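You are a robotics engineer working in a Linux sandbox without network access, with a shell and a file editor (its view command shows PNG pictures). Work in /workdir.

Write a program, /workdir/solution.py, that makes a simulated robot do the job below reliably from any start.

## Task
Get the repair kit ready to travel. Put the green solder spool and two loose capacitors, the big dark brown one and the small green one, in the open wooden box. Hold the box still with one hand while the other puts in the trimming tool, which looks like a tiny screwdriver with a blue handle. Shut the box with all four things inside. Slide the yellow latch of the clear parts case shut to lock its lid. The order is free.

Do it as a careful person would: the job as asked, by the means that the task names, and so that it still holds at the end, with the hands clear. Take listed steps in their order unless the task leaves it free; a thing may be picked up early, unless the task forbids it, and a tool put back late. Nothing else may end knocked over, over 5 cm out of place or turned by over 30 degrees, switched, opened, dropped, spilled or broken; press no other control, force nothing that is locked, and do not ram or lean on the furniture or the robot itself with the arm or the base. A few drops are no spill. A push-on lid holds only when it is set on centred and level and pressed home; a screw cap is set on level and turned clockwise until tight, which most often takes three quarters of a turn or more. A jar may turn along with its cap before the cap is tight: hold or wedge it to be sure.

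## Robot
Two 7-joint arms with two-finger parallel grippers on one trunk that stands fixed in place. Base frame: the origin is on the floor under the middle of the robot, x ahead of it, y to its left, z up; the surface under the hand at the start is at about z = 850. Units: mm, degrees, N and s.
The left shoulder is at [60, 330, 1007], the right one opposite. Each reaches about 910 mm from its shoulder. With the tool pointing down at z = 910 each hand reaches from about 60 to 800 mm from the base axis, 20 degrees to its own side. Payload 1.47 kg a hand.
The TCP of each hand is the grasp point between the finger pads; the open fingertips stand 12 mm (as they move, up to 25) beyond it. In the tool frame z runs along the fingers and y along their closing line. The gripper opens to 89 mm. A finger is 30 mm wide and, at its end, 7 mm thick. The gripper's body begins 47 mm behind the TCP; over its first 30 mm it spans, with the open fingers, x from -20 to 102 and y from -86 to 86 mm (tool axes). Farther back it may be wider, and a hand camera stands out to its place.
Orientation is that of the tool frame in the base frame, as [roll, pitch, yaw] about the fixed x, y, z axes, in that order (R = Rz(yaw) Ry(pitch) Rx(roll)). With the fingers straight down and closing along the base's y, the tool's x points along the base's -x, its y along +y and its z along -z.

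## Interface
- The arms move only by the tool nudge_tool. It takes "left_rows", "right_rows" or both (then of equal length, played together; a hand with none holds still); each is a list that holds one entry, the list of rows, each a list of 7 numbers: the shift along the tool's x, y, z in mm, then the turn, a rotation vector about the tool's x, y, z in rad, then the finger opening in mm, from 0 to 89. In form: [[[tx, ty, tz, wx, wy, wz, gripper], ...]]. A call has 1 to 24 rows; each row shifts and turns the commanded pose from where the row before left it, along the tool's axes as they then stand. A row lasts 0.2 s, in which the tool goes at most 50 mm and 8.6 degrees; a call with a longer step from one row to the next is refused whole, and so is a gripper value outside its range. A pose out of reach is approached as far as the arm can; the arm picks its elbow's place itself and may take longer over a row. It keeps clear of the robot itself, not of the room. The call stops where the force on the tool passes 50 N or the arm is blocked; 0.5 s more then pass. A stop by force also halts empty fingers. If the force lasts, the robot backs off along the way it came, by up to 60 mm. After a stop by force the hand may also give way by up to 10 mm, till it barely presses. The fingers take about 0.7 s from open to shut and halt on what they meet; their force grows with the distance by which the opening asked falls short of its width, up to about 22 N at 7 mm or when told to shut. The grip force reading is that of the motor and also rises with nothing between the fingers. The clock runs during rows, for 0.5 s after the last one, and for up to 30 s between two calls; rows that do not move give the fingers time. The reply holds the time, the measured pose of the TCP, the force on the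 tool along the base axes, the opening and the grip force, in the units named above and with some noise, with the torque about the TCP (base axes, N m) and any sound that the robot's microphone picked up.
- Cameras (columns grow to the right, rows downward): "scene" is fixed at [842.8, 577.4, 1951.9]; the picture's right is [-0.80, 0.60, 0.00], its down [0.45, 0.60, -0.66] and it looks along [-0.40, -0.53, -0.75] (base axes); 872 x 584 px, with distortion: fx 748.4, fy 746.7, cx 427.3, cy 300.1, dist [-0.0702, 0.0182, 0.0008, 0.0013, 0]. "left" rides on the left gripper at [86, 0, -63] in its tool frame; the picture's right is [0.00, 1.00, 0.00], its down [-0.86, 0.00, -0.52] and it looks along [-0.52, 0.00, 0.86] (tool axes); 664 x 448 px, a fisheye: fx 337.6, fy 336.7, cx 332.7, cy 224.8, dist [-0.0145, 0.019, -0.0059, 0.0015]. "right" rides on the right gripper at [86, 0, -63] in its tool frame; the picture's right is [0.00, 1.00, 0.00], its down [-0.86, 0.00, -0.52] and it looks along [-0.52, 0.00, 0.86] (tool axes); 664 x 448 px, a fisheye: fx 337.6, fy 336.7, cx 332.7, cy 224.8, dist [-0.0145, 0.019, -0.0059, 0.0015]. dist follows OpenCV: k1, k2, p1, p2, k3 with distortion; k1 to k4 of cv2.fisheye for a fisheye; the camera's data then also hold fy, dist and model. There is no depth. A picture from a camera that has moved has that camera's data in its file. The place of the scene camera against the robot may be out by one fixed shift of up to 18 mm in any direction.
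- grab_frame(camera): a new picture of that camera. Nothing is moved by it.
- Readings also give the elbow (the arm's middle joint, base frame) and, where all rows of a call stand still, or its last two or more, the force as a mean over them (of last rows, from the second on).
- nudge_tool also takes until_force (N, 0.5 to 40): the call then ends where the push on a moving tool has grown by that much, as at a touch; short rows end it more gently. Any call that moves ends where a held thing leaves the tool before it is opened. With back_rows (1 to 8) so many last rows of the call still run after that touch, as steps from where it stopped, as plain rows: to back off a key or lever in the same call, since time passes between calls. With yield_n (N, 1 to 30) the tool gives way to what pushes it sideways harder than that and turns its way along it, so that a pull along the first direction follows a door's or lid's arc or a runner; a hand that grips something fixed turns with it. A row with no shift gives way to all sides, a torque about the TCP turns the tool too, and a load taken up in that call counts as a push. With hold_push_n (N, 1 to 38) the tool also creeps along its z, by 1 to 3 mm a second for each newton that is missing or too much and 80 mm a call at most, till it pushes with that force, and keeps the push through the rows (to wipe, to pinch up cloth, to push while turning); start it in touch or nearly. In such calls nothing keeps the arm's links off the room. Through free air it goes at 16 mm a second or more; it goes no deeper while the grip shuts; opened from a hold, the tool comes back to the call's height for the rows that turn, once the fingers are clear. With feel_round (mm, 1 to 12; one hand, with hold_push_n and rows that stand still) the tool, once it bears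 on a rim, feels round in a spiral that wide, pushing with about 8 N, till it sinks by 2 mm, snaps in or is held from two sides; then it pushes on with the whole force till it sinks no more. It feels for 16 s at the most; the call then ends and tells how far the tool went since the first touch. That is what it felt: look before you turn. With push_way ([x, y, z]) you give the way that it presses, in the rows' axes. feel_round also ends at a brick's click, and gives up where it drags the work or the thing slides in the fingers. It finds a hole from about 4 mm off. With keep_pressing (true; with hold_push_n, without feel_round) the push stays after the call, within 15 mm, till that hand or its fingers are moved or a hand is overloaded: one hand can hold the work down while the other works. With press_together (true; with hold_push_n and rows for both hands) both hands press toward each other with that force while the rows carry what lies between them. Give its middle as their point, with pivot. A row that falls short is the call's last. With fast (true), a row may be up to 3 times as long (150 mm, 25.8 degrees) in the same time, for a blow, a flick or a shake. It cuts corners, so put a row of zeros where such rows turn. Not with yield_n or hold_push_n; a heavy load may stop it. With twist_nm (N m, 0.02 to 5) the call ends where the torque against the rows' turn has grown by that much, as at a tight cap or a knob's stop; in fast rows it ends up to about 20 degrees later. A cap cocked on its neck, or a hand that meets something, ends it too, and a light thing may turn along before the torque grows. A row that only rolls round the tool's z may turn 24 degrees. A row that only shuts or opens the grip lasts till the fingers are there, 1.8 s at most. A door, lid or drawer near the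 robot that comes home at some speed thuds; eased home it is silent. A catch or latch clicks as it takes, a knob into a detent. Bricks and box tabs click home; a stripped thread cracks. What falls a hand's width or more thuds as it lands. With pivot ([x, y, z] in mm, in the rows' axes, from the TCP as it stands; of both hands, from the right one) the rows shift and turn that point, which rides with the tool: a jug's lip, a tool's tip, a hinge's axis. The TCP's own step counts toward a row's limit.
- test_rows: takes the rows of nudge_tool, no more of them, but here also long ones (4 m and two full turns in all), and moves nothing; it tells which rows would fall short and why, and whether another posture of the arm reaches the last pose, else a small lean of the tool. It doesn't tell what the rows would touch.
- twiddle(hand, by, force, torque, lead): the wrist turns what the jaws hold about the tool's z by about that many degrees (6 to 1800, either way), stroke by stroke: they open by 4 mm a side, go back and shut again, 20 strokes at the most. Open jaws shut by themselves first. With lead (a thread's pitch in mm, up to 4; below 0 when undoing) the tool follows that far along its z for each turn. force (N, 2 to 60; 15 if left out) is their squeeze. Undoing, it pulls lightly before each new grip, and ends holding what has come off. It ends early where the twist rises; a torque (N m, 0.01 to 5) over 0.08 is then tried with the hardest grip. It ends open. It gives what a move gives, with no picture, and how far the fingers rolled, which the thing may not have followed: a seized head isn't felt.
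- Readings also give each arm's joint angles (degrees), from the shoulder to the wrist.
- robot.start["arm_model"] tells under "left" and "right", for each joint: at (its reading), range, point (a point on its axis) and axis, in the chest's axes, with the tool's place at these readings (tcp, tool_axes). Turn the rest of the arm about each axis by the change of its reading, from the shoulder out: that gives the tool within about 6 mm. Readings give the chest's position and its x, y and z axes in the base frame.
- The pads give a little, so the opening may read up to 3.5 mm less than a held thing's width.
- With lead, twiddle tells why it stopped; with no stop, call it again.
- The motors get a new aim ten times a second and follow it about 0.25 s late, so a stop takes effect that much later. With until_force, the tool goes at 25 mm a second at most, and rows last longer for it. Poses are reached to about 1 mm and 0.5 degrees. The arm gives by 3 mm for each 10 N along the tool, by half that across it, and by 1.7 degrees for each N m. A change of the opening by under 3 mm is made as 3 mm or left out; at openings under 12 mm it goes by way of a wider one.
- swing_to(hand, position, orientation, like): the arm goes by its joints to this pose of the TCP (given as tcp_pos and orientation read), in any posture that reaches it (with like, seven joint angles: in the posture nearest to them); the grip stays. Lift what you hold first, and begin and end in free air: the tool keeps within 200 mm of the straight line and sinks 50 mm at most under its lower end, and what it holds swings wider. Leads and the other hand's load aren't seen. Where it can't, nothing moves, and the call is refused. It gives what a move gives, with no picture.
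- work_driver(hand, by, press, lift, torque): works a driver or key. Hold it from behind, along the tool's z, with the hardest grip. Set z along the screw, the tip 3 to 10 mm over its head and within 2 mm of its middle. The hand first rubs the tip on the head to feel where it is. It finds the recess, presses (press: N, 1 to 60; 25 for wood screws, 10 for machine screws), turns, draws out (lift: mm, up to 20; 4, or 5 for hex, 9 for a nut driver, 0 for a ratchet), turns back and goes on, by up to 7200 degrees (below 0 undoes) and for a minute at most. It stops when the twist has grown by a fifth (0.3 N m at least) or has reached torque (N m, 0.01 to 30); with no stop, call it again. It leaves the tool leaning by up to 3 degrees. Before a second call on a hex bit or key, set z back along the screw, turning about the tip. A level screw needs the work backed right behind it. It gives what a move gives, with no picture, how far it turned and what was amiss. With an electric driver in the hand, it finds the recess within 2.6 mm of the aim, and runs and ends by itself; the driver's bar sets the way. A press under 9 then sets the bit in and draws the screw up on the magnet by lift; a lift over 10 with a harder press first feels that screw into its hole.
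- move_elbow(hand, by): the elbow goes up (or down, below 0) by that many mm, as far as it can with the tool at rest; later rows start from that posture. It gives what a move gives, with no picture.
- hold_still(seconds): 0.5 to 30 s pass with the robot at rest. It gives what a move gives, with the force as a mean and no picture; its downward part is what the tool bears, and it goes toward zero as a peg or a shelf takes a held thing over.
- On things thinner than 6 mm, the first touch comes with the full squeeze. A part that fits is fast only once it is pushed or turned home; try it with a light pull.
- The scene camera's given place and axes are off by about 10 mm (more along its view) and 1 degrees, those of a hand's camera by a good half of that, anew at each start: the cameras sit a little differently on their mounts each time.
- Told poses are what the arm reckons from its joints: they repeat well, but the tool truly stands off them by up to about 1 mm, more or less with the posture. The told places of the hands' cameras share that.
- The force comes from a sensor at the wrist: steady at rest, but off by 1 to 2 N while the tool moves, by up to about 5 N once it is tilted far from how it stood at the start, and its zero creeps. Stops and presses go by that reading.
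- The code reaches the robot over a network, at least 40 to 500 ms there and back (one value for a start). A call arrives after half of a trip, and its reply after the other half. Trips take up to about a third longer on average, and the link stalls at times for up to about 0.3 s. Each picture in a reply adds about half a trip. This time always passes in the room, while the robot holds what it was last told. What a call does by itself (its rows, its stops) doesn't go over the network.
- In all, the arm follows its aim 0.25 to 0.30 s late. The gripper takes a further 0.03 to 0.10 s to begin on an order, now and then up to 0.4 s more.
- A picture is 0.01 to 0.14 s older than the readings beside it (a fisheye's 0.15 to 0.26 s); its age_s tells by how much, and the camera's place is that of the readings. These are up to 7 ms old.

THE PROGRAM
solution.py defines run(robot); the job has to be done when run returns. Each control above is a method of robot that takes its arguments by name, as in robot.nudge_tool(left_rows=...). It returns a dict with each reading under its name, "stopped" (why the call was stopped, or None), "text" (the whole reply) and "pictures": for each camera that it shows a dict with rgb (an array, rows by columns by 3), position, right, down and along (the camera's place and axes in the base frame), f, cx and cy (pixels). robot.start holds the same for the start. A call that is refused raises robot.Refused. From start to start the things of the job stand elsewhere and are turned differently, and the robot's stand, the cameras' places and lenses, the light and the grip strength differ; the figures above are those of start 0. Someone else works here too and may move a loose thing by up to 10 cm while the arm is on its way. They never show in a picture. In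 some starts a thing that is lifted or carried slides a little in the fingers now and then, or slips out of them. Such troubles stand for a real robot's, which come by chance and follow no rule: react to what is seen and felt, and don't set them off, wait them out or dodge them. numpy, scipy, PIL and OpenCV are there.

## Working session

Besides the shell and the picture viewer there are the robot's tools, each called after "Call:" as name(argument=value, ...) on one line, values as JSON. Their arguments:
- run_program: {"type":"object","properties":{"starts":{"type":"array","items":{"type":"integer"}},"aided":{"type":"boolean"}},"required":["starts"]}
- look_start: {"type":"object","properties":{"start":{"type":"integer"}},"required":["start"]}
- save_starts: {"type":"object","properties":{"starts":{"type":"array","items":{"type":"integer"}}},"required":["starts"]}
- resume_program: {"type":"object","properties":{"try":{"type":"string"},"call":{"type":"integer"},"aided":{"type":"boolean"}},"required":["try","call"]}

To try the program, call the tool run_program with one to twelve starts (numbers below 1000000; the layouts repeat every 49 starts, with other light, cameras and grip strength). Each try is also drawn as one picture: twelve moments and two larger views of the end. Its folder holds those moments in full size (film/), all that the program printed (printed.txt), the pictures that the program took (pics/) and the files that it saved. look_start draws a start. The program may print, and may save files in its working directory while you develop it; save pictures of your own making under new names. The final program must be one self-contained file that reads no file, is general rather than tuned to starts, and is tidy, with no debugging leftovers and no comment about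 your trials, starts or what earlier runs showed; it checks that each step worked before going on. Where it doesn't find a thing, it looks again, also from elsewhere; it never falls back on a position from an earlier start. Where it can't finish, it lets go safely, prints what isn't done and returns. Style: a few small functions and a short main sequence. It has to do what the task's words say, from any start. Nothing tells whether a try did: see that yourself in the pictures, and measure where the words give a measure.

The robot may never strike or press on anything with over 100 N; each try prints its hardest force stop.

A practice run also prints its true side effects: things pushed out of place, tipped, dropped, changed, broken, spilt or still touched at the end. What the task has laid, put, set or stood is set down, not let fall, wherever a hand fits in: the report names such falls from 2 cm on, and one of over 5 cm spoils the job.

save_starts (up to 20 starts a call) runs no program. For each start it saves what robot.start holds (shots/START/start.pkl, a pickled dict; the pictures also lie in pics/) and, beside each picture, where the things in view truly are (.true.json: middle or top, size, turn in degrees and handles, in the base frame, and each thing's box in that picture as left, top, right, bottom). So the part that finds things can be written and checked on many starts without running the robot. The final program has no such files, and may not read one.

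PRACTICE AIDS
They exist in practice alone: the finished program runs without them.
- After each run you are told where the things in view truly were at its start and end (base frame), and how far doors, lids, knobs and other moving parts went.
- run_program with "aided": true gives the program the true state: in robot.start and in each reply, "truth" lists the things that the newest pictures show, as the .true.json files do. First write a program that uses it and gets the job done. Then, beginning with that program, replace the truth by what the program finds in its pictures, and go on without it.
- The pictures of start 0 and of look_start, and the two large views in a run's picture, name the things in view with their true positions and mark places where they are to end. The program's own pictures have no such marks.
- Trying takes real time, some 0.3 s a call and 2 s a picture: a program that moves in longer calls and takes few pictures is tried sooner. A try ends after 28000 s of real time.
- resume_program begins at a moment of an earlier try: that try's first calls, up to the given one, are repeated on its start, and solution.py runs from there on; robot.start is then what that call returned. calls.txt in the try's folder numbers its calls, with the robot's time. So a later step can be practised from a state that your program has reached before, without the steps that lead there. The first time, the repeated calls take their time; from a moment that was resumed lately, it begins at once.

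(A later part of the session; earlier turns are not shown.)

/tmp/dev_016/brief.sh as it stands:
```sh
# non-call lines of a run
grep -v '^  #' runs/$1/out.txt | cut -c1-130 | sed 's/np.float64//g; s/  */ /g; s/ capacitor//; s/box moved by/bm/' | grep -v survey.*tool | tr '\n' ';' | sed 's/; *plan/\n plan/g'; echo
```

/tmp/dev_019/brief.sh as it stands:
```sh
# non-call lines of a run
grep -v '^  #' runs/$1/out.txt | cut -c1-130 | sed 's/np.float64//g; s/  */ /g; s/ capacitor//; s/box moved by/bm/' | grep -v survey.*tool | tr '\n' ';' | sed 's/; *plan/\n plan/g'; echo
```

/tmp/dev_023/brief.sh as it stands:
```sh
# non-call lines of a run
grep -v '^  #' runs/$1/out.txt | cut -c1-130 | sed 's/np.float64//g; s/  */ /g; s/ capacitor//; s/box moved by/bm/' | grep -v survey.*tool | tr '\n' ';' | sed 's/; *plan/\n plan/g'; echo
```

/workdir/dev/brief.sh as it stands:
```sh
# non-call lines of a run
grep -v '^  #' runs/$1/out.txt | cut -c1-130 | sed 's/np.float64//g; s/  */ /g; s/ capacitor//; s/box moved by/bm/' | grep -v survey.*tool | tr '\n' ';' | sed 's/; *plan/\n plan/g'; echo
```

Call:
run_program(starts=[72,73,74,75,76,77,78,79,80,81,82,83])

```text
start 72: the program ran to its end; ended at 276 s after 145 calls; force stops 0; side effects: none; picture: runs/032_start72/film.png
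truly, at the start (base frame, mm): solder spool middle [289.0, 123.0, 861.0], turned -95.0 degrees; wooden box top [424.0, 1.0, 860.0], turned 174.0 degrees; 4700 microfarad radial capacitor middle [295.0, 12.0, 859.0], turned 56.0 degrees; wooden box middle [424.0, 1.0, 873.0], turned 174.0 degrees; 470 microfarad 50 volt radial capacitor middle [339.0, -194.0, 856.0], turned 112.0 degrees; trimming tool middle [300.0, -325.0, 854.0], turned 120.0 degrees; wooden box lid middle [488.0, -6.0, 942.0], turned to 105.0 degrees (shut 0.0, open 105.0); case latch middle [674.0, -199.0, 907.0], slid to 0.0 (shut 12.0, open 0.0); empty label core middle [400.0, -310.0, 863.0], turned -90.0 degrees; 1000 microfarad axial capacitor middle [528.0, 35.0, 862.0], turned 22.0 degrees; 1000 microfarad axial capacitor middle [525.0, 2.0, 857.0], turned -27.0 degrees; 1000 microfarad axial capacitor middle [539.0, 22.0, 857.0], turned -160.0 degrees; 1000 microfarad axial capacitor middle [560.0, 53.0, 858.0], turned 33.0 degrees; 1000 microfarad axial capacitor middle [571.0, 39.0, 857.0], turned 30.0 degrees; 1000 microfarad axial capacitor middle [561.0, 12.0, 857.0], turned 44.0 degrees; 1000 microfarad axial capacitor middle [548.0, -14.0, 858.0], turned -14.0 degrees
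truly, at the end (base frame, mm): solder spool middle [437.0, 19.0, 871.0], turned 112.0 degrees; wooden box top [423.0, 1.0, 860.0], turned 174.0 degrees; 4700 microfarad radial capacitor middle [436.0, -36.0, 872.0], turned -7.0 degrees; wooden box middle [423.0, 1.0, 873.0], turned 174.0 degrees; 470 microfarad 50 volt radial capacitor middle [406.0, 41.0, 866.0], turned 173.0 degrees; trimming tool middle [409.0, -20.0, 864.0], turned 87.0 degrees; wooden box lid middle [422.0, 1.0, 900.0], turned to -0.0 degrees (shut 0.0, open 105.0); case latch middle [688.0, -201.0, 907.0], slid to 12.4 (shut 12.0, open 0.0)
truly, parts that move: wooden box lid turns from 0 (shut) to 105 (open) degrees: 105 at the start, -0 to 105 on the way, -0 at the end; case latch slides from 12 (shut) to 0 (open) mm: 0 at the start, 0 to 12.5 on the way, 12.4 at the end; parts case lid turns from 0 (shut) to 180 (open) degrees: -0 at the start, -0 to -0 on the way, -0 at the end
The repair kit is ready to travel.
cpu 16 calls 146

start 73: the program ran to its end; ended at 317 s after 147 calls; force stops 0; side effects: none; picture: runs/032_start73/film.png
truly, at the start (base frame, mm): solder spool middle [356.0, -163.0, 861.0], turned -116.0 degrees; wooden box top [432.0, 249.0, 860.0], turned 110.0 degrees; 4700 microfarad radial capacitor middle [362.0, -30.0, 859.0], turned -54.0 degrees; wooden box middle [432.0, 249.0, 873.0], turned 110.0 degrees; 470 microfarad 50 volt radial capacitor middle [297.0, 49.0, 856.0], turned 165.0 degrees; trimming tool middle [272.0, -200.0, 854.0], turned 90.0 degrees; wooden box lid middle [454.0, 189.0, 942.0], turned to 105.0 degrees (shut 0.0, open 105.0); case latch middle [674.0, -199.0, 907.0], slid to 0.0 (shut 12.0, open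 0.0); 1000 microfarad axial capacitor middle [525.0, 2.0, 857.0], turned -27.0 degrees; 1000 microfarad axial capacitor middle [550.0, -34.0, 857.0], turned -14.0 degrees; 1000 microfarad axial capacitor middle [528.0, 35.0, 862.0], turned 22.0 degrees; 1000 microfarad axial capacitor middle [548.0, -14.0, 858.0], turned -14.0 degrees; 1000 microfarad axial capacitor middle [573.0, -69.0, 857.0], turned -26.0 degrees; empty label core middle [400.0, -310.0, 863.0], turned -90.0 degrees; 1000 microfarad axial capacitor middle [576.0, -54.0, 860.0], turned 157.0 degrees; 1000 microfarad axial capacitor middle [539.0, 22.0, 857.0], turned -160.0 degrees
truly, at the end (base frame, mm): solder spool middle [455.0, 243.0, 871.0], turned 61.0 degrees; wooden box top [433.0, 248.0, 860.0], turned 110.0 degrees; 4700 microfarad radial capacitor middle [404.0, 230.0, 874.0], turned 108.0 degrees; wooden box middle [433.0, 248.0, 873.0], turned 110.0 degrees; 470 microfarad 50 volt radial capacitor middle [465.0, 274.0, 866.0], turned -67.0 degrees; trimming tool middle [408.0, 251.0, 864.0], turned 19.0 degrees; wooden box lid middle [434.0, 248.0, 900.0], turned to -0.0 degrees (shut 0.0, open 105.0); case latch middle [688.0, -201.0, 907.0], slid to 12.5 (shut 12.0, open 0.0)
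truly, parts that move: wooden box lid turns from 0 (shut) to 105 (open) degrees: 105 at the start, -0 to 105 on the way, -0 at the end; case latch slides from 12 (shut) to 0 (open) mm: 0 at the start, 0 to 12.5 on the way, 12.5 at the end; tester switch slides from 0 (shut) to 14 (open) mm: 0 at the start, 0 to 0 on the way, 0 at the end; tester start key slides from 0 (shut) to 2 (open) mm: -0 at the start, -0 to -0 on the way, -0 at the end; tester dial turns from 0 (shut) to 120 (open) degrees: 0 at the start, 0 to 0 on the way, 0 at the end; parts case lid turns from 0 (shut) to 180 (open) degrees: -0 at the start, -0 to -0 on the way, -0 at the end
The repair kit is ready to travel.
cpu 59 calls 148

start 74: the program ran to its end; ended at 281 s after 149 calls; force stops 0; side effects: none; picture: runs/032_start74/film.png
truly, at the start (base frame, mm): solder spool middle [414.0, -91.0, 861.0], turned -17.0 degrees; wooden box top [337.0, 211.0, 860.0], turned 129.0 degrees; 4700 microfarad radial capacitor middle [250.0, 82.0, 859.0], turned -104.0 degrees; wooden box middle [337.0, 211.0, 873.0], turned 129.0 degrees; 470 microfarad 50 volt radial capacitor middle [405.0, -191.0, 856.0], turned -3.0 degrees; trimming tool middle [242.0, -323.0, 854.0], turned -95.0 degrees; wooden box lid middle [378.0, 162.0, 942.0], turned to 105.0 degrees (shut 0.0, open 105.0); case latch middle [624.0, -299.0, 907.0], slid to 0.0 (shut 12.0, open 0.0); 1000 microfarad axial capacitor middle [475.0, -98.0, 857.0], turned -27.0 degrees; 1000 microfarad axial capacitor middle [500.0, -134.0, 857.0], turned -14.0 degrees; 1000 microfarad axial capacitor middle [498.0, -114.0, 858.0], turned -14.0 degrees; 1000 microfarad axial capacitor middle [478.0, -65.0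, 862.0], turned 22.0 degrees; 1000 microfarad axial capacitor middle [489.0, -78.0, 857.0], turned -160.0 degrees; 1000 microfarad axial capacitor middle [523.0, -169.0, 857.0], turned -26.0 degrees; 1000 microfarad axial capacitor middle [511.0, -88.0, 857.0], turned 44.0 degrees; 1000 microfarad axial capacitor middle [526.0, -154.0, 860.0], turned 157.0 degrees
truly, at the end (base frame, mm): solder spool middle [362.0, 212.0, 871.0], turned 153.0 degrees; wooden box top [341.0, 211.0, 860.0], turned 128.0 degrees; 4700 microfarad radial capacitor middle [319.0, 184.0, 869.0], turned 128.0 degrees; wooden box middle [341.0, 211.0, 873.0], turned 128.0 degrees; 470 microfarad 50 volt radial capacitor middle [356.0, 250.0, 866.0], turned 128.0 degrees; trimming tool middle [314.0, 206.0, 864.0], turned 38.0 degrees; wooden box lid middle [341.0, 211.0, 900.0], turned to -0.0 degrees (shut 0.0, open 105.0); case latch middle [639.0, -302.0, 907.0], slid to 12.5 (shut 12.0, open 0.0)
truly, parts that move: wooden box lid turns from 0 (shut) to 105 (open) degrees: 105 at the start, -0 to 105 on the way, -0 at the end; case latch slides from 12 (shut) to 0 (open) mm: 0 at the start, 0 to 12.5 on the way, 12.5 at the end; tester switch slides from 0 (shut) to 14 (open) mm: 0 at the start, 0 to 0 on the way, 0 at the end; tester start key slides from 0 (shut) to 2 (open) mm: -0 at the start, -0 to -0 on the way, -0 at the end; tester dial turns from 0 (shut) to 120 (open) degrees: 0 at the start, 0 to 0 on the way, 0 at the end; tester cover turns from 0 (shut) to 100 (open) degrees: -0 at the start, -0 to -0 on the way, -0 at the end; parts case lid turns from 0 (shut) to 180 (open) degrees: -0 at the start, -0 to -0 on the way, -0 at the end
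The repair kit is ready to travel.
cpu 15 calls 150

start 75: the program ran to its end; ended at 277 s after 145 calls; force stops 0; side effects: none; picture: runs/032_start75/film.png
truly, at the start (base frame, mm): solder spool middle [405.0, -90.0, 861.0], turned -162.0 degrees; wooden box top [394.0, 186.0, 860.0], turned 42.0 degrees; 4700 microfarad radial capacitor middle [389.0, -155.0, 859.0], turned 146.0 degrees; wooden box middle [394.0, 186.0, 873.0], turned 42.0 degrees; 470 microfarad 50 volt radial capacitor middle [441.0, -292.0, 856.0], turned -137.0 degrees; trimming tool middle [451.0, -201.0, 854.0], turned 70.0 degrees; wooden box lid middle [347.0, 143.0, 942.0], turned to 105.0 degrees (shut 0.0, open 105.0); case latch middle [624.0, -299.0, 907.0], slid to 0.0 (shut 12.0, open 0.0); 1000 microfarad axial capacitor middle [478.0, -65.0, 862.0], turned 22.0 degrees; 1000 microfarad axial capacitor middle [510.0, -47.0, 858.0], turned 33.0 degrees; 1000 microfarad axial capacitor middle [542.0, -24.0, 860.0], turned 29.0 degrees; 1000 microfarad axial capacitor middle [489.0, -78.0, 857.0], turned -160.0 degrees; 1000 microfarad axial capacitor middle [521.0, -61.0, 857.0], turned 30.0 degrees; 1000 microfarad axial capacitor middle [475.0, -98.0, 857.0], turned -27.0 degrees; 1000 microfarad axial capacitor middle [545.0, -50.0, 858.0], turned -20.0 degrees; 1000 microfarad axial capacitor middle [511.0, -88.0, 857.0], turned 44.0 degrees
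truly, at the end (base frame, mm): solder spool middle [370.0, 189.0, 871.0], turned -70.0 degrees; wooden box top [393.0, 185.0, 860.0], turned 42.0 degrees; 4700 microfarad radial capacitor middle [405.0, 149.0, 872.0], turned -139.0 degrees; wooden box middle [393.0, 185.0, 873.0], turned 42.0 degrees; 470 microfarad 50 volt radial capacitor middle [377.0, 223.0, 866.0], turned -138.0 degrees; trimming tool middle [416.0, 180.0, 864.0], turned 129.0 degrees; wooden box lid middle [394.0, 185.0, 900.0], turned to -0.0 degrees (shut 0.0, open 105.0); case latch middle [639.0, -302.0, 907.0], slid to 12.5 (shut 12.0, open 0.0)
truly, parts that move: wooden box lid turns from 0 (shut) to 105 (open) degrees: 105 at the start, -0 to 105 on the way, -0 at the end; case latch slides from 12 (shut) to 0 (open) mm: 0 at the start, 0 to 12.5 on the way, 12.5 at the end; tester switch slides from 0 (shut) to 14 (open) mm: 0 at the start, 0 to 0 on the way, 0 at the end; tester start key slides from 0 (shut) to 2 (open) mm: -0 at the start, -0 to -0 on the way, -0 at the end; tester dial turns from 0 (shut) to 120 (open) degrees: 0 at the start, 0 to 0 on the way, 0 at the end; tester cover turns from 0 (shut) to 100 (open) degrees: -0 at the start, -0 to -0 on the way, -0 at the end; parts case lid turns from 0 (shut) to 180 (open) degrees: -0 at the start, -0 to -0 on the way, -0 at the end
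The repair kit is ready to travel.
cpu 18 calls 146

start 76: the program ran to its end; ended at 383 s after 180 calls; force stops 0; side effects: none; picture: runs/032_start76/film.png
truly, at the start (base frame, mm): solder spool middle [355.0, -81.0, 861.0], turned 3.0 degrees; wooden box top [264.0, 73.0, 860.0], turned 116.0 degrees; 4700 microfarad radial capacitor middle [402.0, 82.0, 859.0], turned -90.0 degrees; wooden box middle [264.0, 73.0, 873.0], turned 116.0 degrees; 470 microfarad 50 volt radial capacitor middle [270.0, -229.0, 856.0], turned -137.0 degrees; trimming tool middle [215.0, -66.0, 854.0], turned -60.0 degrees; wooden box lid middle [292.0, 16.0, 942.0], turned to 105.0 degrees (shut 0.0, open 105.0); case latch middle [574.0, -249.0, 907.0], slid to 0.0 (shut 12.0, open 0.0); 1000 microfarad axial capacitor middle [473.0, -119.0, 857.0], turned -26.0 degrees; 1000 microfarad axial capacitor middle [450.0, -84.0, 857.0], turned -14.0 degrees; 1000 microfarad axial capacitor middle [476.0, -104.0, 860.0], turned 157.0 degrees; 1000 microfarad axial capacitor middle [448.0, -64.0, 858.0], turned -14.0 degrees; 1000 microfarad axial capacitor middle [425.0, -48.0, 857.0], turned -27.0 degrees; 1000 microfarad axial capacitor middle [492.0, -135.0, 860.0], turned 46.0 degrees; film capacitor middle [486.0, -194.0, 854.0], turned -136.0 degrees; 1000 microfarad axial capacitor middle [474.0, -75.0, 857.0], turned -25.0 degrees
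truly, at the end (base frame, mm): wooden box top [264.0, 73.0, 860.0], turned 115.0 degrees; wooden box middle [264.0, 73.0, 873.0], turned 115.0 degrees; wooden box lid middle [264.0, 74.0, 900.0], turned to -0.0 degrees (shut 0.0, open 105.0); case latch middle [604.0, -254.0, 907.0], slid to 12.5 (shut 12.0, open 0.0); parts scale tare button middle [439.0, 745.0, 869.0], slid to -0.0 (shut 0.0, open 2.0); tester cover middle [464.0, 622.0, 920.0], turned to -0.0 degrees (shut 0.0, open 100.0)
truly, parts that move: wooden box lid turns from 0 (shut) to 105 (open) degrees: 105 at the start, -0 to 105 on the way, -0 at the end; case latch slides from 12 (shut) to 0 (open) mm: 0 at the start, 0 to 12.5 on the way, 12.5 at the end; parts scale tare button slides from 0 (shut) to 2 (open) mm: -0 at the start, -0 to -0 on the way, -0 at the end; tester cover turns from 0 (shut) to 100 (open) degrees: -0 at the start, -0 to -0 on the way, -0 at the end; tester switch slides from 0 (shut) to 14 (open) mm: 0 at the start, 0 to 0 on the way, 0 at the end; parts case lid turns from 0 (shut) to 180 (open) degrees: -0 at the start, -0 to -0 on the way, -0 at the end
lock_case: the right hand did not get there (stopped in row 3 (right hand): the held thing left the tool; the commanded pose is now the measured one)
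The repair kit is ready to travel.
cpu 32 calls 181

start 77: the program ran to its end; ended at 933 s after 425 calls; force stops 0; side effects: none; picture: runs/032_start77/film.png
truly, at the start (base frame, mm): solder spool middle [346.0, -115.0, 861.0], turned 107.0 degrees; wooden box top [256.0, 178.0, 860.0], turned 148.0 degrees; 4700 microfarad radial capacitor middle [330.0, -50.0, 859.0], turned 29.0 degrees; wooden box middle [256.0, 178.0, 873.0], turned 148.0 degrees; 470 microfarad 50 volt radial capacitor middle [240.0, -249.0, 856.0], turned -7.0 degrees; trimming tool middle [402.0, -171.0, 854.0], turned 5.0 degrees; wooden box lid middle [311.0, 145.0, 942.0], turned to 105.0 degrees (shut 0.0, open 105.0); case latch middle [574.0, -249.0, 907.0], slid to 0.0 (shut 12.0, open 0.0); 1000 microfarad axial capacitor middle [460.0, 3.0, 858.0], turned 33.0 degrees; 1000 microfarad axial capacitor middle [428.0, -15.0, 862.0], turned 22.0 degrees; 1000 microfarad axial capacitor middle [492.0, 26.0, 860.0], turned 29.0 degrees; 1000 microfarad axial capacitor middle [473.0, -119.0, 857.0], turned -26.0 degrees; 1000 microfarad axial capacitor middle [450.0, -84.0, 857.0], turned -14.0 degrees; film capacitor middle [486.0, -194.0, 854.0], turned -136.0 degrees; 1000 microfarad axial capacitor middle [492.0, -135.0, 860.0], turned 46.0 degrees; 1000 microfarad axial capacitor middle [476.0, -104.0, 860.0], turned 157.0 degrees
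truly, at the end (base frame, mm): solder spool middle [266.0, 194.0, 882.0], turned 52.0 degrees; wooden box top [256.0, 178.0, 860.0], turned 148.0 degrees; 4700 microfarad radial capacitor middle [426.0, -323.0, 859.0], turned 24.0 degrees; wooden box middle [256.0, 178.0, 873.0], turned 148.0 degrees; 470 microfarad 50 volt radial capacitor middle [258.0, 227.0, 866.0], turned 178.0 degrees; trimming tool middle [232.0, 165.0, 864.0], turned 59.0 degrees; wooden box lid middle [311.0, 145.0, 942.0], turned to 105.0 degrees (shut 0.0, open 105.0); case latch middle [590.0, -252.0, 907.0], slid to 12.5 (shut 12.0, open 0.0); parts scale tare button middle [439.0, 745.0, 869.0], slid to -0.0 (shut 0.0, open 2.0); tester cover middle [464.0, 622.0, 920.0], turned to -0.0 degrees (shut 0.0, open 100.0)
truly, parts that move: wooden box lid turns from 0 (shut) to 105 (open) degrees: 105 at the start, 105 to 105 on the way, 105 at the end; case latch slides from 12 (shut) to 0 (open) mm: 0 at the start, 0 to 12.5 on the way, 12.5 at the end; parts scale tare button slides from 0 (shut) to 2 (open) mm: -0 at the start, -0 to -0 on the way, -0 at the end; tester cover turns from 0 (shut) to 100 (open) degrees: -0 at the start, -0 to -0 on the way, -0 at the end; tester switch slides from 0 (shut) to 14 (open) mm: 0 at the start, 0 to 0 on the way, 0 at the end; tester start key slides from 0 (shut) to 2 (open) mm: -0 at the start, -0 to -0 on the way, -0 at the end; tester dial turns from 0 (shut) to 120 (open) degrees: 0 at the start, 0 to 0 on the way, 0 at the end; parts case lid turns from 0 (shut) to 180 (open) degrees: -0 at the start, -0 to -0 on the way, -0 at the end
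pack: no way to make room by moving the box
pack: no way to make room by moving the box
pack: no way to make room by moving the box
pack: no way to make room by moving the box
pack: no way to make room by moving the box
pack: no way to make room by moving the box
Not done: the big capacitor is not in the box; the box is not shut
cpu 283 calls 426

start 78: the program ran to its end; ended at 300 s after 147 calls; force stops 0; side effects: none; picture: runs/032_start78/film.png
truly, at the start (base frame, mm): solder spool middle [254.0, -226.0, 861.0], turned -83.0 degrees; wooden box top [422.0, 202.0, 860.0], turned -86.0 degrees; 4700 microfarad radial capacitor middle [349.0, -129.0, 859.0], turned -26.0 degrees; wooden box middle [422.0, 202.0, 873.0], turned -86.0 degrees; 470 microfarad 50 volt radial capacitor middle [419.0, -158.0, 856.0], turned -69.0 degrees; trimming tool middle [352.0, -185.0, 854.0], turned 24.0 degrees; wooden box lid middle [417.0, 266.0, 942.0], turned to 105.0 degrees (shut 0.0, open 105.0); case latch middle [624.0, -249.0, 907.0], slid to 0.0 (shut 12.0, open 0.0); 680 microfarad radial capacitor middle [501.0, -340.0, 856.0], turned -95.0 degrees; 680 microfarad radial capacitor middle [517.0, -332.0, 856.0], turned -82.0 degrees; empty label core middle [350.0, -360.0, 863.0], turned -90.0 degrees; film capacitor middle [543.0, -227.0, 854.0], turned -3.0 degrees; film capacitor middle [536.0, -194.0, 854.0], turned -136.0 degrees; film capacitor middle [570.0, -244.0, 861.0], turned -109.0 degrees; 680 microfarad radial capacitor middle [528.0, -329.0, 856.0], turned -134.0 degrees; 680 microfarad radial capacitor middle [511.0, -347.0, 858.0], turned 98.0 degrees
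truly, at the end (base frame, mm): solder spool middle [402.0, 213.0, 871.0], turned -179.0 degrees; wooden box top [423.0, 202.0, 860.0], turned -86.0 degrees; 4700 microfarad radial capacitor middle [457.0, 213.0, 874.0], turned -85.0 degrees; wooden box middle [423.0, 202.0, 873.0], turned -86.0 degrees; 470 microfarad 50 volt radial capacitor middle [387.0, 180.0, 866.0], turned -86.0 degrees; trimming tool middle [444.0, 192.0, 864.0], turned -175.0 degrees; wooden box lid middle [423.0, 201.0, 900.0], turned to -0.0 degrees (shut 0.0, open 105.0); case latch middle [638.0, -252.0, 907.0], slid to 12.5 (shut 12.0, open 0.0)
truly, parts that move: wooden box lid turns from 0 (shut) to 105 (open) degrees: 105 at the start, -0 to 105 on the way, -0 at the end; case latch slides from 12 (shut) to 0 (open) mm: 0 at the start, 0 to 12.5 on the way, 12.5 at the end; tester switch slides from 0 (shut) to 14 (open) mm: 0 at the start, 0 to 0 on the way, 0 at the end; tester cover turns from 0 (shut) to 100 (open) degrees: -0 at the start, -0 to -0 on the way, -0 at the end; tester start key slides from 0 (shut) to 2 (open) mm: -0 at the start, -0 to -0 on the way, -0 at the end; tester dial turns from 0 (shut) to 120 (open) degrees: 0 at the start, 0 to 0 on the way, 0 at the end; parts case lid turns from 0 (shut) to 180 (open) degrees: -0 at the start, -0 to -0 on the way, -0 at the end
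The repair kit is ready to travel.
cpu 21 calls 148

start 79: the program ran to its end; ended at 345 s after 174 calls; force stops 0; side effects: none; picture: runs/032_start79/film.png
truly, at the start (base frame, mm): solder spool middle [425.0, -178.0, 861.0], turned -30.0 degrees; wooden box top [365.0, 27.0, 860.0], turned -174.0 degrees; 4700 microfarad radial capacitor middle [279.0, 85.0, 859.0], turned -108.0 degrees; wooden box middle [365.0, 27.0, 873.0], turned -174.0 degrees; 470 microfarad 50 volt radial capacitor middle [265.0, -262.0, 856.0], turned 27.0 degrees; trimming tool middle [394.0, -113.0, 854.0], turned -21.0 degrees; wooden box lid middle [429.0, 34.0, 942.0], turned to 105.0 degrees (shut 0.0, open 105.0); case latch middle [624.0, -299.0, 907.0], slid to 0.0 (shut 12.0, open 0.0); 1000 microfarad axial capacitor middle [475.0, -98.0, 857.0], turned -27.0 degrees; 1000 microfarad axial capacitor middle [500.0, -134.0, 857.0], turned -14.0 degrees; 1000 microfarad axial capacitor middle [498.0, -114.0, 858.0], turned -14.0 degrees; empty label core middle [350.0, -410.0, 863.0], turned -90.0 degrees; 1000 microfarad axial capacitor middle [523.0, -169.0, 857.0], turned -26.0 degrees; 1000 microfarad axial capacitor middle [478.0, -65.0, 862.0], turned 22.0 degrees; 1000 microfarad axial capacitor middle [526.0, -154.0, 860.0], turned 157.0 degrees; 1000 microfarad axial capacitor middle [489.0, -78.0, 857.0], turned -160.0 degrees
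truly, at the end (base frame, mm): solder spool middle [377.0, 45.0, 871.0], turned 137.0 degrees; wooden box top [365.0, 26.0, 860.0], turned -174.0 degrees; 4700 microfarad radial capacitor middle [375.0, -7.0, 869.0], turned -174.0 degrees; wooden box middle [365.0, 26.0, 873.0], turned -174.0 degrees; 470 microfarad 50 volt radial capacitor middle [340.0, 61.0, 866.0], turned -174.0 degrees; trimming tool middle [354.0, 1.0, 864.0], turned 99.0 degrees; wooden box lid middle [365.0, 26.0, 900.0], turned to -0.0 degrees (shut 0.0, open 105.0); case latch middle [639.0, -302.0, 907.0], slid to 12.5 (shut 12.0, open 0.0)
truly, parts that move: wooden box lid turns from 0 (shut) to 105 (open) degrees: 105 at the start, -0 to 105 on the way, -0 at the end; case latch slides from 12 (shut) to 0 (open) mm: 0 at the start, 0 to 12.5 on the way, 12.5 at the end; tester switch slides from 0 (shut) to 14 (open) mm: 0 at the start, 0 to 0 on the way, 0 at the end; tester start key slides from 0 (shut) to 2 (open) mm: -0 at the start, -0 to -0 on the way, -0 at the end; tester dial turns from 0 (shut) to 120 (open) degrees: 0 at the start, 0 to 0 on the way, 0 at the end; parts case lid turns from 0 (shut) to 180 (open) degrees: -0 at the start, -0 to -0 on the way, -0 at the end
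The repair kit is ready to travel.
cpu 20 calls 175

start 80: the program ran to its end; ended at 429 s after 205 calls; force stops 0; side effects: none; picture: runs/032_start80/film.png
truly, at the start (base frame, mm): solder spool middle [356.0, 7.0, 861.0], turned -64.0 degrees; wooden box top [406.0, 184.0, 860.0], turned -170.0 degrees; 4700 microfarad radial capacitor middle [334.0, -183.0, 859.0], turned -152.0 degrees; wooden box middle [406.0, 184.0, 873.0], turned -170.0 degrees; 470 microfarad 50 volt radial capacitor middle [254.0, -216.0, 856.0], turned -178.0 degrees; trimming tool middle [325.0, -110.0, 854.0], turned 64.0 degrees; wooden box lid middle [469.0, 196.0, 942.0], turned to 105.0 degrees (shut 0.0, open 105.0); case latch middle [624.0, -199.0, 907.0], slid to 0.0 (shut 12.0, open 0.0); empty label core middle [350.0, -310.0, 863.0], turned -90.0 degrees; 680 microfarad radial capacitor middle [501.0, -290.0, 856.0], turned -95.0 degrees; film capacitor middle [536.0, -144.0, 854.0], turned -136.0 degrees; 680 microfarad radial capacitor middle [517.0, -282.0, 856.0], turned -82.0 degrees; film capacitor middle [543.0, -177.0, 854.0], turned -3.0 degrees; 1000 microfarad axial capacitor middle [523.0, -69.0, 857.0], turned -26.0 degrees; 1000 microfarad axial capacitor middle [500.0, -34.0, 857.0], turned -14.0 degrees; 680 microfarad radial capacitor middle [511.0, -297.0, 858.0], turned 98.0 degrees
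truly, at the end (base frame, mm): solder spool middle [459.0, 224.0, 871.0], turned 173.0 degrees; wooden box top [446.0, 244.0, 860.0], turned 179.0 degrees; 4700 microfarad radial capacitor middle [462.0, 278.0, 869.0], turned 2.0 degrees; wooden box middle [446.0, 244.0, 873.0], turned 179.0 degrees; 470 microfarad 50 volt radial capacitor middle [432.0, 207.0, 866.0], turned -1.0 degrees; trimming tool middle [434.0, 265.0, 864.0], turned -92.0 degrees; wooden box lid middle [446.0, 244.0, 900.0], turned to -0.0 degrees (shut 0.0, open 105.0); case latch middle [639.0, -202.0, 907.0], slid to 12.5 (shut 12.0, open 0.0)
truly, parts that move: wooden box lid turns from 0 (shut) to 105 (open) degrees: 105 at the start, -0 to 105 on the way, -0 at the end; case latch slides from 12 (shut) to 0 (open) mm: 0 at the start, 0 to 12.5 on the way, 12.5 at the end; tester switch slides from 0 (shut) to 14 (open) mm: 0 at the start, 0 to 0 on the way, 0 at the end; tester cover turns from 0 (shut) to 100 (open) degrees: -0 at the start, -0 to -0 on the way, -0 at the end; tester dial turns from 0 (shut) to 120 (open) degrees: 0 at the start, 0 to 0 on the way, 0 at the end; tester start key slides from 0 (shut) to 2 (open) mm: -0 at the start, -0 to -0 on the way, -0 at the end; parts case lid turns from 0 (shut) to 180 (open) degrees: -0 at the start, -0 to -0 on the way, -0 at the end
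pack: the fingers did not get hold of the box's wall
The repair kit is ready to travel.
cpu 28 calls 206

start 81: the program ran to its end; ended at 304 s after 151 calls; force stops 0; side effects: none; picture: runs/032_start81/film.png
truly, at the start (base frame, mm): solder spool middle [327.0, -136.0, 861.0], turned -106.0 degrees; wooden box top [412.0, 99.0, 860.0], turned 86.0 degrees; 4700 microfarad radial capacitor middle [385.0, -256.0, 859.0], turned -145.0 degrees; wooden box middle [412.0, 99.0, 873.0], turned 86.0 degrees; 470 microfarad 50 volt radial capacitor middle [228.0, -273.0, 856.0], turned -109.0 degrees; trimming tool middle [401.0, -172.0, 854.0], turned -122.0 degrees; wooden box lid middle [408.0, 35.0, 942.0], turned to 105.0 degrees (shut 0.0, open 105.0); case latch middle [624.0, -249.0, 907.0], slid to 0.0 (shut 12.0, open 0.0); empty label core middle [350.0, -360.0, 863.0], turned -90.0 degrees; 1000 microfarad axial capacitor middle [478.0, -15.0, 862.0], turned 22.0 degrees; 1000 microfarad axial capacitor middle [510.0, 3.0, 858.0], turned 33.0 degrees; 1000 microfarad axial capacitor middle [489.0, -28.0, 857.0], turned -160.0 degrees; 1000 microfarad axial capacitor middle [475.0, -48.0, 857.0], turned -27.0 degrees; 1000 microfarad axial capacitor middle [521.0, -11.0, 857.0], turned 30.0 degrees; film capacitor middle [536.0, -194.0, 854.0], turned -136.0 degrees; 680 microfarad radial capacitor middle [501.0, -340.0, 856.0], turned -95.0 degrees
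truly, at the end (base frame, mm): solder spool middle [393.0, 85.0, 871.0], turned 46.0 degrees; wooden box top [413.0, 99.0, 860.0], turned 86.0 degrees; 4700 microfarad radial capacitor middle [444.0, 81.0, 872.0], turned -95.0 degrees; wooden box middle [413.0, 99.0, 873.0], turned 86.0 degrees; 470 microfarad 50 volt radial capacitor middle [375.0, 115.0, 866.0], turned -85.0 degrees; trimming tool middle [432.0, 109.0, 864.0], turned 173.0 degrees; wooden box lid middle [413.0, 100.0, 900.0], turned to -0.0 degrees (shut 0.0, open 105.0); case latch middle [639.0, -252.0, 907.0], slid to 12.5 (shut 12.0, open 0.0)
truly, parts that move: wooden box lid turns from 0 (shut) to 105 (open) degrees: 105 at the start, -0 to 105 on the way, -0 at the end; case latch slides from 12 (shut) to 0 (open) mm: 0 at the start, 0 to 12.5 on the way, 12.5 at the end; tester switch slides from 0 (shut) to 14 (open) mm: 0 at the start, 0 to 0 on the way, 0 at the end; parts case lid turns from 0 (shut) to 180 (open) degrees: -0 at the start, -0 to -0 on the way, -0 at the end
The repair kit is ready to travel.
cpu 16 calls 152

start 82: the program ran to its end; ended at 285 s after 148 calls; force stops 0; side effects: none; picture: runs/032_start82/film.png
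truly, at the start (base frame, mm): solder spool middle [202.0, -208.0, 861.0], turned 44.0 degrees; wooden box top [380.0, 176.0, 860.0], turned 145.0 degrees; 4700 microfarad radial capacitor middle [369.0, -7.0, 859.0], turned 146.0 degrees; wooden box middle [380.0, 176.0, 873.0], turned 145.0 degrees; 470 microfarad 50 volt radial capacitor middle [180.0, 73.0, 856.0], turned 155.0 degrees; trimming tool middle [415.0, -176.0, 854.0], turned 4.0 degrees; wooden box lid middle [432.0, 139.0, 942.0], turned to 105.0 degrees (shut 0.0, open 105.0); case latch middle [574.0, -249.0, 907.0], slid to 0.0 (shut 12.0, open 0.0); 1000 microfarad axial capacitor middle [450.0, -84.0, 857.0], turned -14.0 degrees; 1000 microfarad axial capacitor middle [425.0, -48.0, 857.0], turned -27.0 degrees; 1000 microfarad axial capacitor middle [448.0, -64.0, 858.0], turned -14.0 degrees; 1000 microfarad axial capacitor middle [473.0, -119.0, 857.0], turned -26.0 degrees; 1000 microfarad axial capacitor middle [476.0, -104.0, 860.0], turned 157.0 degrees; 1000 microfarad axial capacitor middle [474.0, -75.0, 857.0], turned -25.0 degrees; 1000 microfarad axial capacitor middle [492.0, -135.0, 860.0], turned 46.0 degrees; 1000 microfarad axial capacitor middle [439.0, -28.0, 857.0], turned -160.0 degrees
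truly, at the end (base frame, mm): solder spool middle [400.0, 184.0, 873.0], turned 153.0 degrees; wooden box top [381.0, 176.0, 860.0], turned 144.0 degrees; 4700 microfarad radial capacitor middle [371.0, 139.0, 873.0], turned -52.0 degrees; wooden box middle [381.0, 176.0, 873.0], turned 144.0 degrees; 470 microfarad 50 volt radial capacitor middle [392.0, 216.0, 866.0], turned -34.0 degrees; trimming tool middle [359.0, 165.0, 865.0], turned 50.0 degrees; wooden box lid middle [380.0, 176.0, 900.0], turned to -0.0 degrees (shut 0.0, open 105.0); case latch middle [588.0, -252.0, 907.0], slid to 12.5 (shut 12.0, open 0.0)
truly, parts that move: wooden box lid turns from 0 (shut) to 105 (open) degrees: 105 at the start, -0 to 105 on the way, -0 at the end; case latch slides from 12 (shut) to 0 (open) mm: 0 at the start, 0 to 12.5 on the way, 12.5 at the end; parts scale tare button slides from 0 (shut) to 2 (open) mm: -0 at the start, -0 to -0 on the way, -0 at the end; tester cover turns from 0 (shut) to 100 (open) degrees: -0 at the start, -0 to -0 on the way, -0 at the end; tester switch slides from 0 (shut) to 14 (open) mm: 0 at the start, 0 to 0 on the way, 0 at the end; parts case lid turns from 0 (shut) to 180 (open) degrees: -0 at the start, -0 to -0 on the way, -0 at the end
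The repair kit is ready to travel.
cpu 20 calls 149

start 83: the program ran to its end; ended at 366 s after 180 calls; force stops 0; side effects: none; picture: runs/032_start83/film.png
truly, at the start (base frame, mm): solder spool middle [389.0, -42.0, 861.0], turned -101.0 degrees; wooden box top [436.0, 146.0, 860.0], turned 30.0 degrees; 4700 microfarad radial capacitor middle [300.0, 111.0, 859.0], turned -46.0 degrees; wooden box middle [436.0, 146.0, 873.0], turned 30.0 degrees; 470 microfarad 50 volt radial capacitor middle [290.0, -88.0, 856.0], turned -16.0 degrees; trimming tool middle [310.0, -257.0, 854.0], turned -62.0 degrees; wooden box lid middle [381.0, 114.0, 942.0], turned to 105.0 degrees (shut 0.0, open 105.0); case latch middle [674.0, -249.0, 907.0], slid to 0.0 (shut 12.0, open 0.0); empty label core middle [400.0, -360.0, 863.0], turned -90.0 degrees; 1000 microfarad axial capacitor middle [525.0, -48.0, 857.0], turned -27.0 degrees; 1000 microfarad axial capacitor middle [550.0, -84.0, 857.0], turned -14.0 degrees; 1000 microfarad axial capacitor middle [528.0, -15.0, 862.0], turned 22.0 degrees; 1000 microfarad axial capacitor middle [548.0, -64.0, 858.0], turned -14.0 degrees; 1000 microfarad axial capacitor middle [573.0, -119.0, 857.0], turned -26.0 degrees; 1000 microfarad axial capacitor middle [576.0, -104.0, 860.0], turned 157.0 degrees; 1000 microfarad axial capacitor middle [560.0, 3.0, 858.0], turned 33.0 degrees
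truly, at the end (base frame, mm): solder spool middle [416.0, 156.0, 871.0], turned -36.0 degrees; wooden box top [435.0, 145.0, 860.0], turned 30.0 degrees; 4700 microfarad radial capacitor middle [446.0, 113.0, 869.0], turned 30.0 degrees; wooden box middle [435.0, 145.0, 873.0], turned 30.0 degrees; 470 microfarad 50 volt radial capacitor middle [435.0, 188.0, 866.0], turned 30.0 degrees; trimming tool middle [459.0, 135.0, 864.0], turned 117.0 degrees; wooden box lid middle [436.0, 145.0, 900.0], turned to -0.0 degrees (shut 0.0, open 105.0); case latch middle [689.0, -252.0, 907.0], slid to 12.5 (shut 12.0, open 0.0)
truly, parts that move: wooden box lid turns from 0 (shut) to 105 (open) degrees: 105 at the start, -0 to 105 on the way, -0 at the end; case latch slides from 12 (shut) to 0 (open) mm: 0 at the start, 0 to 12.5 on the way, 12.5 at the end; tester switch slides from 0 (shut) to 14 (open) mm: 0 at the start, 0 to 0 on the way, 0 at the end; parts case lid turns from 0 (shut) to 180 (open) degrees: -0 at the start, -0 to -0 on the way, -0 at the end
pack: the left hand did not get there (stopped in row 5 (left hand): the held thing left the tool; the commanded pose is now the measured one)
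The repair kit is ready to travel.
cpu 31 calls 181
```

```bash
cd /workdir; sh dev/brief.sh 032_start77; grep -n 'down\|plan\|survey' runs/032_start77/out.txt | cut -c1-220; echo; grep -n 'lock_case\|latch' runs/032_start76/out.txt | cut -c1-260
```

```text
 survey 160 (0.95, 391) {'too': (384.0, -174.0, 5), 'spo': (346.0, -115.0, 105), 'sma': (236.0, -248.0, 167), 'big': (326.0, -52.
 plan tool right True [ 10. 0. -56.] [12. 36. 10.] [[-0.0, 0.6, -0.8], [43.8, -46.1, 58.2]]; seen tool [ 383.8 -173.2] 5 off 0.5 -1 doubt 0.043 (0.34, 7); bm [ 0.8 -2.3] -0.3 (1.0, 216); route 18 940.0 -70.0 0.2; bm [0.7 3.8] 0.2 (0.94, 210); down tool [12.9 35.8 9.8] -90
 plan small right True [ 0. 0. -57.] [ 12. -36. 21.] None; seen small [ 235.4 -250.5] 171 off 2.2 4 doubt 0.042 
 plan small right True [ 10. -0. -56.] [ 14. -35. 20.] None; seen small [ 235.6 -250.3] 172 off 0.3 1 doubt 0.038 ; route 6 1100.0 70.0 0.2; bm [-0.4 -1.8] -0.3 (0.95, 257); down small [ 14.5 -35.5 9.6] -152
 plan spool left True [ 0. -0. -57.] [-11. -13. 22.] None;pack: no free way for the right hand; survey 160 (0.94, 384) {'spo': (345.0, -117.0, 67), 'big': (326.0, -52.0, 29), 'box': (257.0, 178.0, 149), 'lat': (576.0, -250.0
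 plan spool left True [ 0. -0. -57.] [-13. -17. 21.] None; seen spool [ 346.9 -115.4] 127 off 2.7 0 doubt 0.025 ; route 18 900.0 -70.0 0.0;pack: the left hand did not get there (stopped in row 16 (left hand): the held thing left the tool; the commanded pose is now the ; survey 160 (0.91, 1101) {'spo': (399.0, -113.0, 22), 'big': (423.0, -326.0, 25), 'box': (257.0, 178.0, 148), 'lat': (576.0, -251
 plan spool right True [ 0. -0. -57.] [-13. -19. 19.] None; seen spool [ 389.5 -121.3] -143 off 12.2 0 doubt 0.058 ; route 18 900.0 -210.0 0.45; bm [0.4 0. ] -0.1 (0.88, 209); down spool [-12.9 -20.3 10.4] 179;pack: no way to make room by moving the box; survey 160 (0.86, 402) {'big': (467.0, -92.0, 93), 'box': (257.0, 178.0, 149), 'lat': (576.0, -250.0, -15)} [];pack: no way to make room by moving the box; survey 160 (0.48, 1148) {'big': (569.0, -138.0, 22), 'box': (257.0, 178.0, 149), 'lat': (576.0, -251.0, -14)} [];pack: no way to make room by moving the box; survey 160 (0.87, 408) {'big': (499.0, -12.0, 146), 'box': (257.0, 178.0, 149), 'lat': (577.0, -250.0, -14)} [];pack: no way to make room by moving the box; survey 160 (0.88, 403) {'big': (498.0, -134.0, 50), 'box': (257.0, 178.0, 149), 'lat': (576.0, -250.0, -15)} [];pack: no way to make room by moving the box; survey 160 (0.54, 409) {'big': (416.0, -316.0, 94), 'box': (257.0, 178.0, 149), 'lat': (577.0, -250.0, -15)} [];pack: no way to make room by moving the box; survey 160 (0.87, 1150) {'big': (568.0, -137.0, 26), 'box': (256.0, 178.0, 149), 'lat': (576.0, -252.0, -13)} [];pack: no way to make room by moving the box; survey 160 (0.85, 424) {'big': (416.0, -317.0, 91), 'box': (257.0, 178.0, 149), 'lat': (577.0, -250.0, -15)} [];pack: no way to make room by moving the box; survey 160 (0.89, 421) {'big': (499.0, -135.0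, 59), 'box': (257.0, 178.0, 149), 'lat': (576.0, -250.0, -15)} []; latch [16.9 0.9] slid 12.9;Not done: the big is not in the box; the box is not shut;cpu 283 calls 426;
4:  # 5 survey>look_around grab_frame left 
6:  # 8 survey>look_around grab_frame left 
8:  # 11 survey>look_around grab_frame left 
11:  # 15 survey>look_around grab_frame right 
13:  # 18 survey>look_around grab_frame right 
15:  # 21 survey>look_around grab_frame right 
16:  survey 160 (0.95, 391) {'too': (384.0, -174.0, 5), 'spo': (346.0, -115.0, 105), 'sma': (236.0, -248.0, 167), 'big': (326.0, -52.0, 29), 'box': (256.0, 177.0, 149), 'lat': (576.0, -250.0, -14)} []
17:  plan tool right True [ 10.   0. -56.] [12. 36. 10.] [[-0.0, 0.6, -0.8], [43.8, -46.1, 58.2]]
41:  down tool [12.9 35.8  9.8] -90
49:  plan small capacitor right True [  0.   0. -57.] [ 12. -36.  21.] None
57:  plan small capacitor right True [ 10.  -0. -56.] [ 14. -35.  20.] None
74:  down small capacitor [ 14.5 -35.5   9.6] -152
78:  plan spool left True [  0.  -0. -57.] [-11. -13.  22.] None
85:  # 82 survey>look_around grab_frame left 
87:  # 85 survey>look_around grab_frame left 
89:  # 88 survey>look_around grab_frame left 
93:  # 93 survey>look_around grab_frame right 
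95:  # 96 survey>look_around grab_frame right 
97:  # 99 survey>look_around grab_frame right 
98:  survey 160 (0.94, 384) {'spo': (345.0, -117.0, 67), 'big': (326.0, -52.0, 29), 'box': (257.0, 178.0, 149), 'lat': (576.0, -250.0, -15)} []
99:  plan spool left True [  0.  -0. -57.] [-13. -17.  21.] None
120:  # 119 survey>look_around grab_frame left 
122:  # 122 survey>look_around grab_frame left 
124:  # 125 survey>look_around grab_frame left 
127:  # 129 survey>look_around grab_frame right 
129:  # 132 survey>look_around grab_frame right 
131:  # 135 survey>look_around grab_frame right 
133:  # 138 survey>look grab_frame right 
135:  # 141 survey>look grab_frame right 
137:  # 144 survey>look grab_frame right 
139:  # 147 survey>look grab_frame right 
141:  # 150 survey>look grab_frame right 
144:  # 154 survey>look grab_frame left 
146:  # 157 survey>look grab_frame left 
148:  # 160 survey>look grab_frame left 
150:  # 163 survey>look grab_frame left 
152:  # 166 survey>look grab_frame left 
153:  survey 160 (0.91, 1101) {'spo': (399.0, -113.0, 22), 'big': (423.0, -326.0, 25), 'box': (257.0, 178.0, 148), 'lat': (576.0, -251.0, -14)} []
154:  plan spool right True [  0.  -0. -57.] [-13. -19.  19.] None
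172:  down spool [-12.9 -20.3  10.4] 179
181:  # 191 survey>look_around grab_frame left 
183:  # 194 survey>look_around grab_frame left 
185:  # 197 survey>look_around grab_frame left 
189:  # 202 survey>look_around grab_frame right 
191:  # 205 survey>look_around grab_frame right 
193:  # 208 survey>look_around grab_frame right 
194:  survey 160 (0.86, 402) {'big': (467.0, -92.0, 93), 'box': (257.0, 178.0, 149), 'lat': (576.0, -250.0, -15)} []
198:  # 212 survey>look_around grab_frame left 
200:  # 215 survey>look_around grab_frame left 
202:  # 218 survey>look_around grab_frame left 
205:  # 222 survey>look_around grab_frame right 
207:  # 225 survey>look_around grab_frame right 
209:  # 228 survey>look_around grab_frame right 
211:  # 231 survey>look grab_frame right 
213:  # 234 survey>look grab_frame right 
215:  # 237 survey>look grab_frame right 
217:  # 240 survey>look grab_frame right 
219:  # 243 survey>look grab_frame right 
222:  # 247 survey>look grab_frame left 
224:  # 250 survey>look grab_frame left 
226:  # 253 survey>look grab_frame left 
228:  # 256 survey>look grab_frame left 
230:  # 259 survey>look grab_frame left 
231:  survey 160 (0.48, 1148) {'big': (569.0, -138.0, 22), 'box': (257.0, 178.0, 149), 'lat': (576.0, -251.0, -14)} []
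235:  # 263 survey>look_around grab_frame left 
237:  # 266 survey>look_around grab_frame left 
239:  # 269 survey>look_around grab_frame left 
242:  # 273 survey>look_around grab_frame right 
244:  # 276 survey>look_around grab_frame right 
246:  # 279 survey>look_around grab_frame right 
247:  survey 160 (0.87, 408) {'big': (499.0, -12.0, 146), 'box': (257.0, 178.0, 149), 'lat': (577.0, -250.0, -14)} []
251:  # 283 survey>look_around grab_frame left 
253:  # 286 survey>look_around grab_frame left 
255:  # 289 survey>look_around grab_frame left 
258:  # 293 survey>look_around grab_frame right 
260:  # 296 survey>look_around grab_frame right 
262:  # 299 survey>look_around grab_frame right 
263:  survey 160 (0.88, 403) {'big': (498.0, -134.0, 50), 'box': (257.0, 178.0, 149), 'lat': (576.0, -250.0, -15)} []
267:  # 303 survey>look_around grab_frame left 
269:  # 306 survey>look_around grab_frame left 
271:  # 309 survey>look_around grab_frame left 
274:  # 313 survey>look_around grab_frame right 
276:  # 316 survey>look_around grab_frame right 
278:  # 319 survey>look_around grab_frame right 
279:  survey 160 (0.54, 409) {'big': (416.0, -316.0, 94), 'box': (257.0, 178.0, 149), 'lat': (577.0, -250.0, -15)} []
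283:  # 323 survey>look_around grab_frame left 
285:  # 326 survey>look_around grab_frame left 
287:  # 329 survey>look_around grab_frame left 
290:  # 333 survey>look_around grab_frame right 
292:  # 336 survey>look_around grab_frame right 
294:  # 339 survey>look_around grab_frame right 
296:  # 342 survey>look grab_frame right 
298:  # 345 survey>look grab_frame right 
300:  # 348 survey>look grab_frame right 
302:  # 351 survey>look grab_frame right 
304:  # 354 survey>look grab_frame right 
307:  # 358 survey>look grab_frame left 
309:  # 361 survey>look grab_frame left 
311:  # 364 survey>look grab_frame left 
313:  # 367 survey>look grab_frame left 
315:  # 370 survey>look grab_frame left 
316:  survey 160 (0.87, 1150) {'big': (568.0, -137.0, 26), 'box': (256.0, 178.0, 149), 'lat': (576.0, -252.0, -13)} []
320:  # 374 survey>look_around grab_frame left 
322:  # 377 survey>look_around grab_frame left 
324:  # 380 survey>look_around grab_frame left 
327:  # 384 survey>look_around grab_frame right 
329:  # 387 survey>look_around grab_frame right 
331:  # 390 survey>look_around grab_frame right 
332:  survey 160 (0.85, 424) {'big': (416.0, -317.0, 91), 'box': (257.0, 178.0, 149), 'lat': (577.0, -250.0, -15)} []
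336:  # 394 survey>look_around grab_frame left 
338:  # 397 survey>look_around grab_frame left 
340:  # 400 survey>look_around grab_frame left 
343:  # 404 survey>look_around grab_frame right 
345:  # 407 survey>look_around grab_frame right 
347:  # 410 survey>look_around grab_frame right 
348:  survey 160 (0.89, 421) {'big': (499.0, -135.0, 59), 'box': (257.0, 178.0, 149), 'lat': (576.0, -250.0, -15)} []

142:  # 133 295 lock_case>travel r [253.0, 98.2, 1119.5] F [0.5, 0.1, -0.1] w 20.4 q [54, -1, 11, 93, 0, 88, 129] 
144:  # 135 300 lock_case>travel r [576.2, -249.2, 980.3] F [0.2, 0.1, 0.3] w 20.4 q [11, 10, -2, 103, 1, 68, 23] 
145:  # 137 lock_case>look grab_frame right 
146:  # 138 304 lock_case r [578.7, -248.3, 948.4] F [0.1, -0.1, 0.1] w 20.4 q [11, 12, -2, 106, 0, 63, 23] 
147:  # 139 306 lock_case>touch r [578.3, -248.3, 935.5] F [0.3, -0.6, 0.8] w 20.4 q [11, 12, -2, 107, 0, 61, 23] stopped in row 4 (right hand): the force on the tool changed by as much as was asked; the commanded pose now lies on the row's line, as far along 
148:  # 140 311 lock_case r [593.8, -250.5, 933.9] F [-1.3, 0.0, 12.8] w 20.7 q [11, 15, -2, 104, 1, 61, 22] 
149:  # 141 312 lock_case r [586.9, -250.0, 947.1] F [0.3, -0.2, -0.2] w 20.4 q [11, 12, -2, 105, 1, 62, 22] stopped in row 3 (right hand): the held thing left the tool; the commanded pose is now the measured one
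150:lock_case: the right hand did not get there (stopped in row 3 (right hand): the held thing left the tool; the commanded pose is now the measured one)
172:  # 168 364 lock_case>travel r [590.7, -251.1, 980.3] F [-0.1, -0.1, 0.4] w 19.5 q [9, 12, -1, 100, 0, 68, 23] 
173:  # 170 lock_case>look grab_frame right 
174:  # 171 367 lock_case r [594.1, -251.0, 949.2] F [0.1, -0.1, 0.2] w 19.5 q [9, 14, -1, 102, 1, 64, 23] 
175:  # 172 369 lock_case>touch r [594.3, -250.9, 935.3] F [-0.3, -0.2, 0.7] w 19.5 q [9, 15, -1, 103, 1, 62, 23] stopped in row 4 (right hand): the force on the tool changed by as much as was asked; the commanded pose now lies on the row's line, as far along 
176:  # 173 373 lock_case r [609.8, -253.0, 934.8] F [-4.5, 1.0, 15.1] w 20.1 q [9, 18, -1, 100, 1, 62, 22] 
177:  # 174 374 lock_case r [590.1, -251.4, 968.3] F [-0.1, -0.1, -0.2] w 19.5 q [9, 13, -1, 101, 0, 66, 23] 
178:  # 175 375 lock_case r [590.2, -251.2, 979.6] F [-0.2, 0.1, -0.3] w 19.5 q [9, 12, -1, 100, 0, 68, 23] 
179:  # 177 lock_case>look grab_frame right 
180:  latch [15.6  1.6] slid 2.6
```

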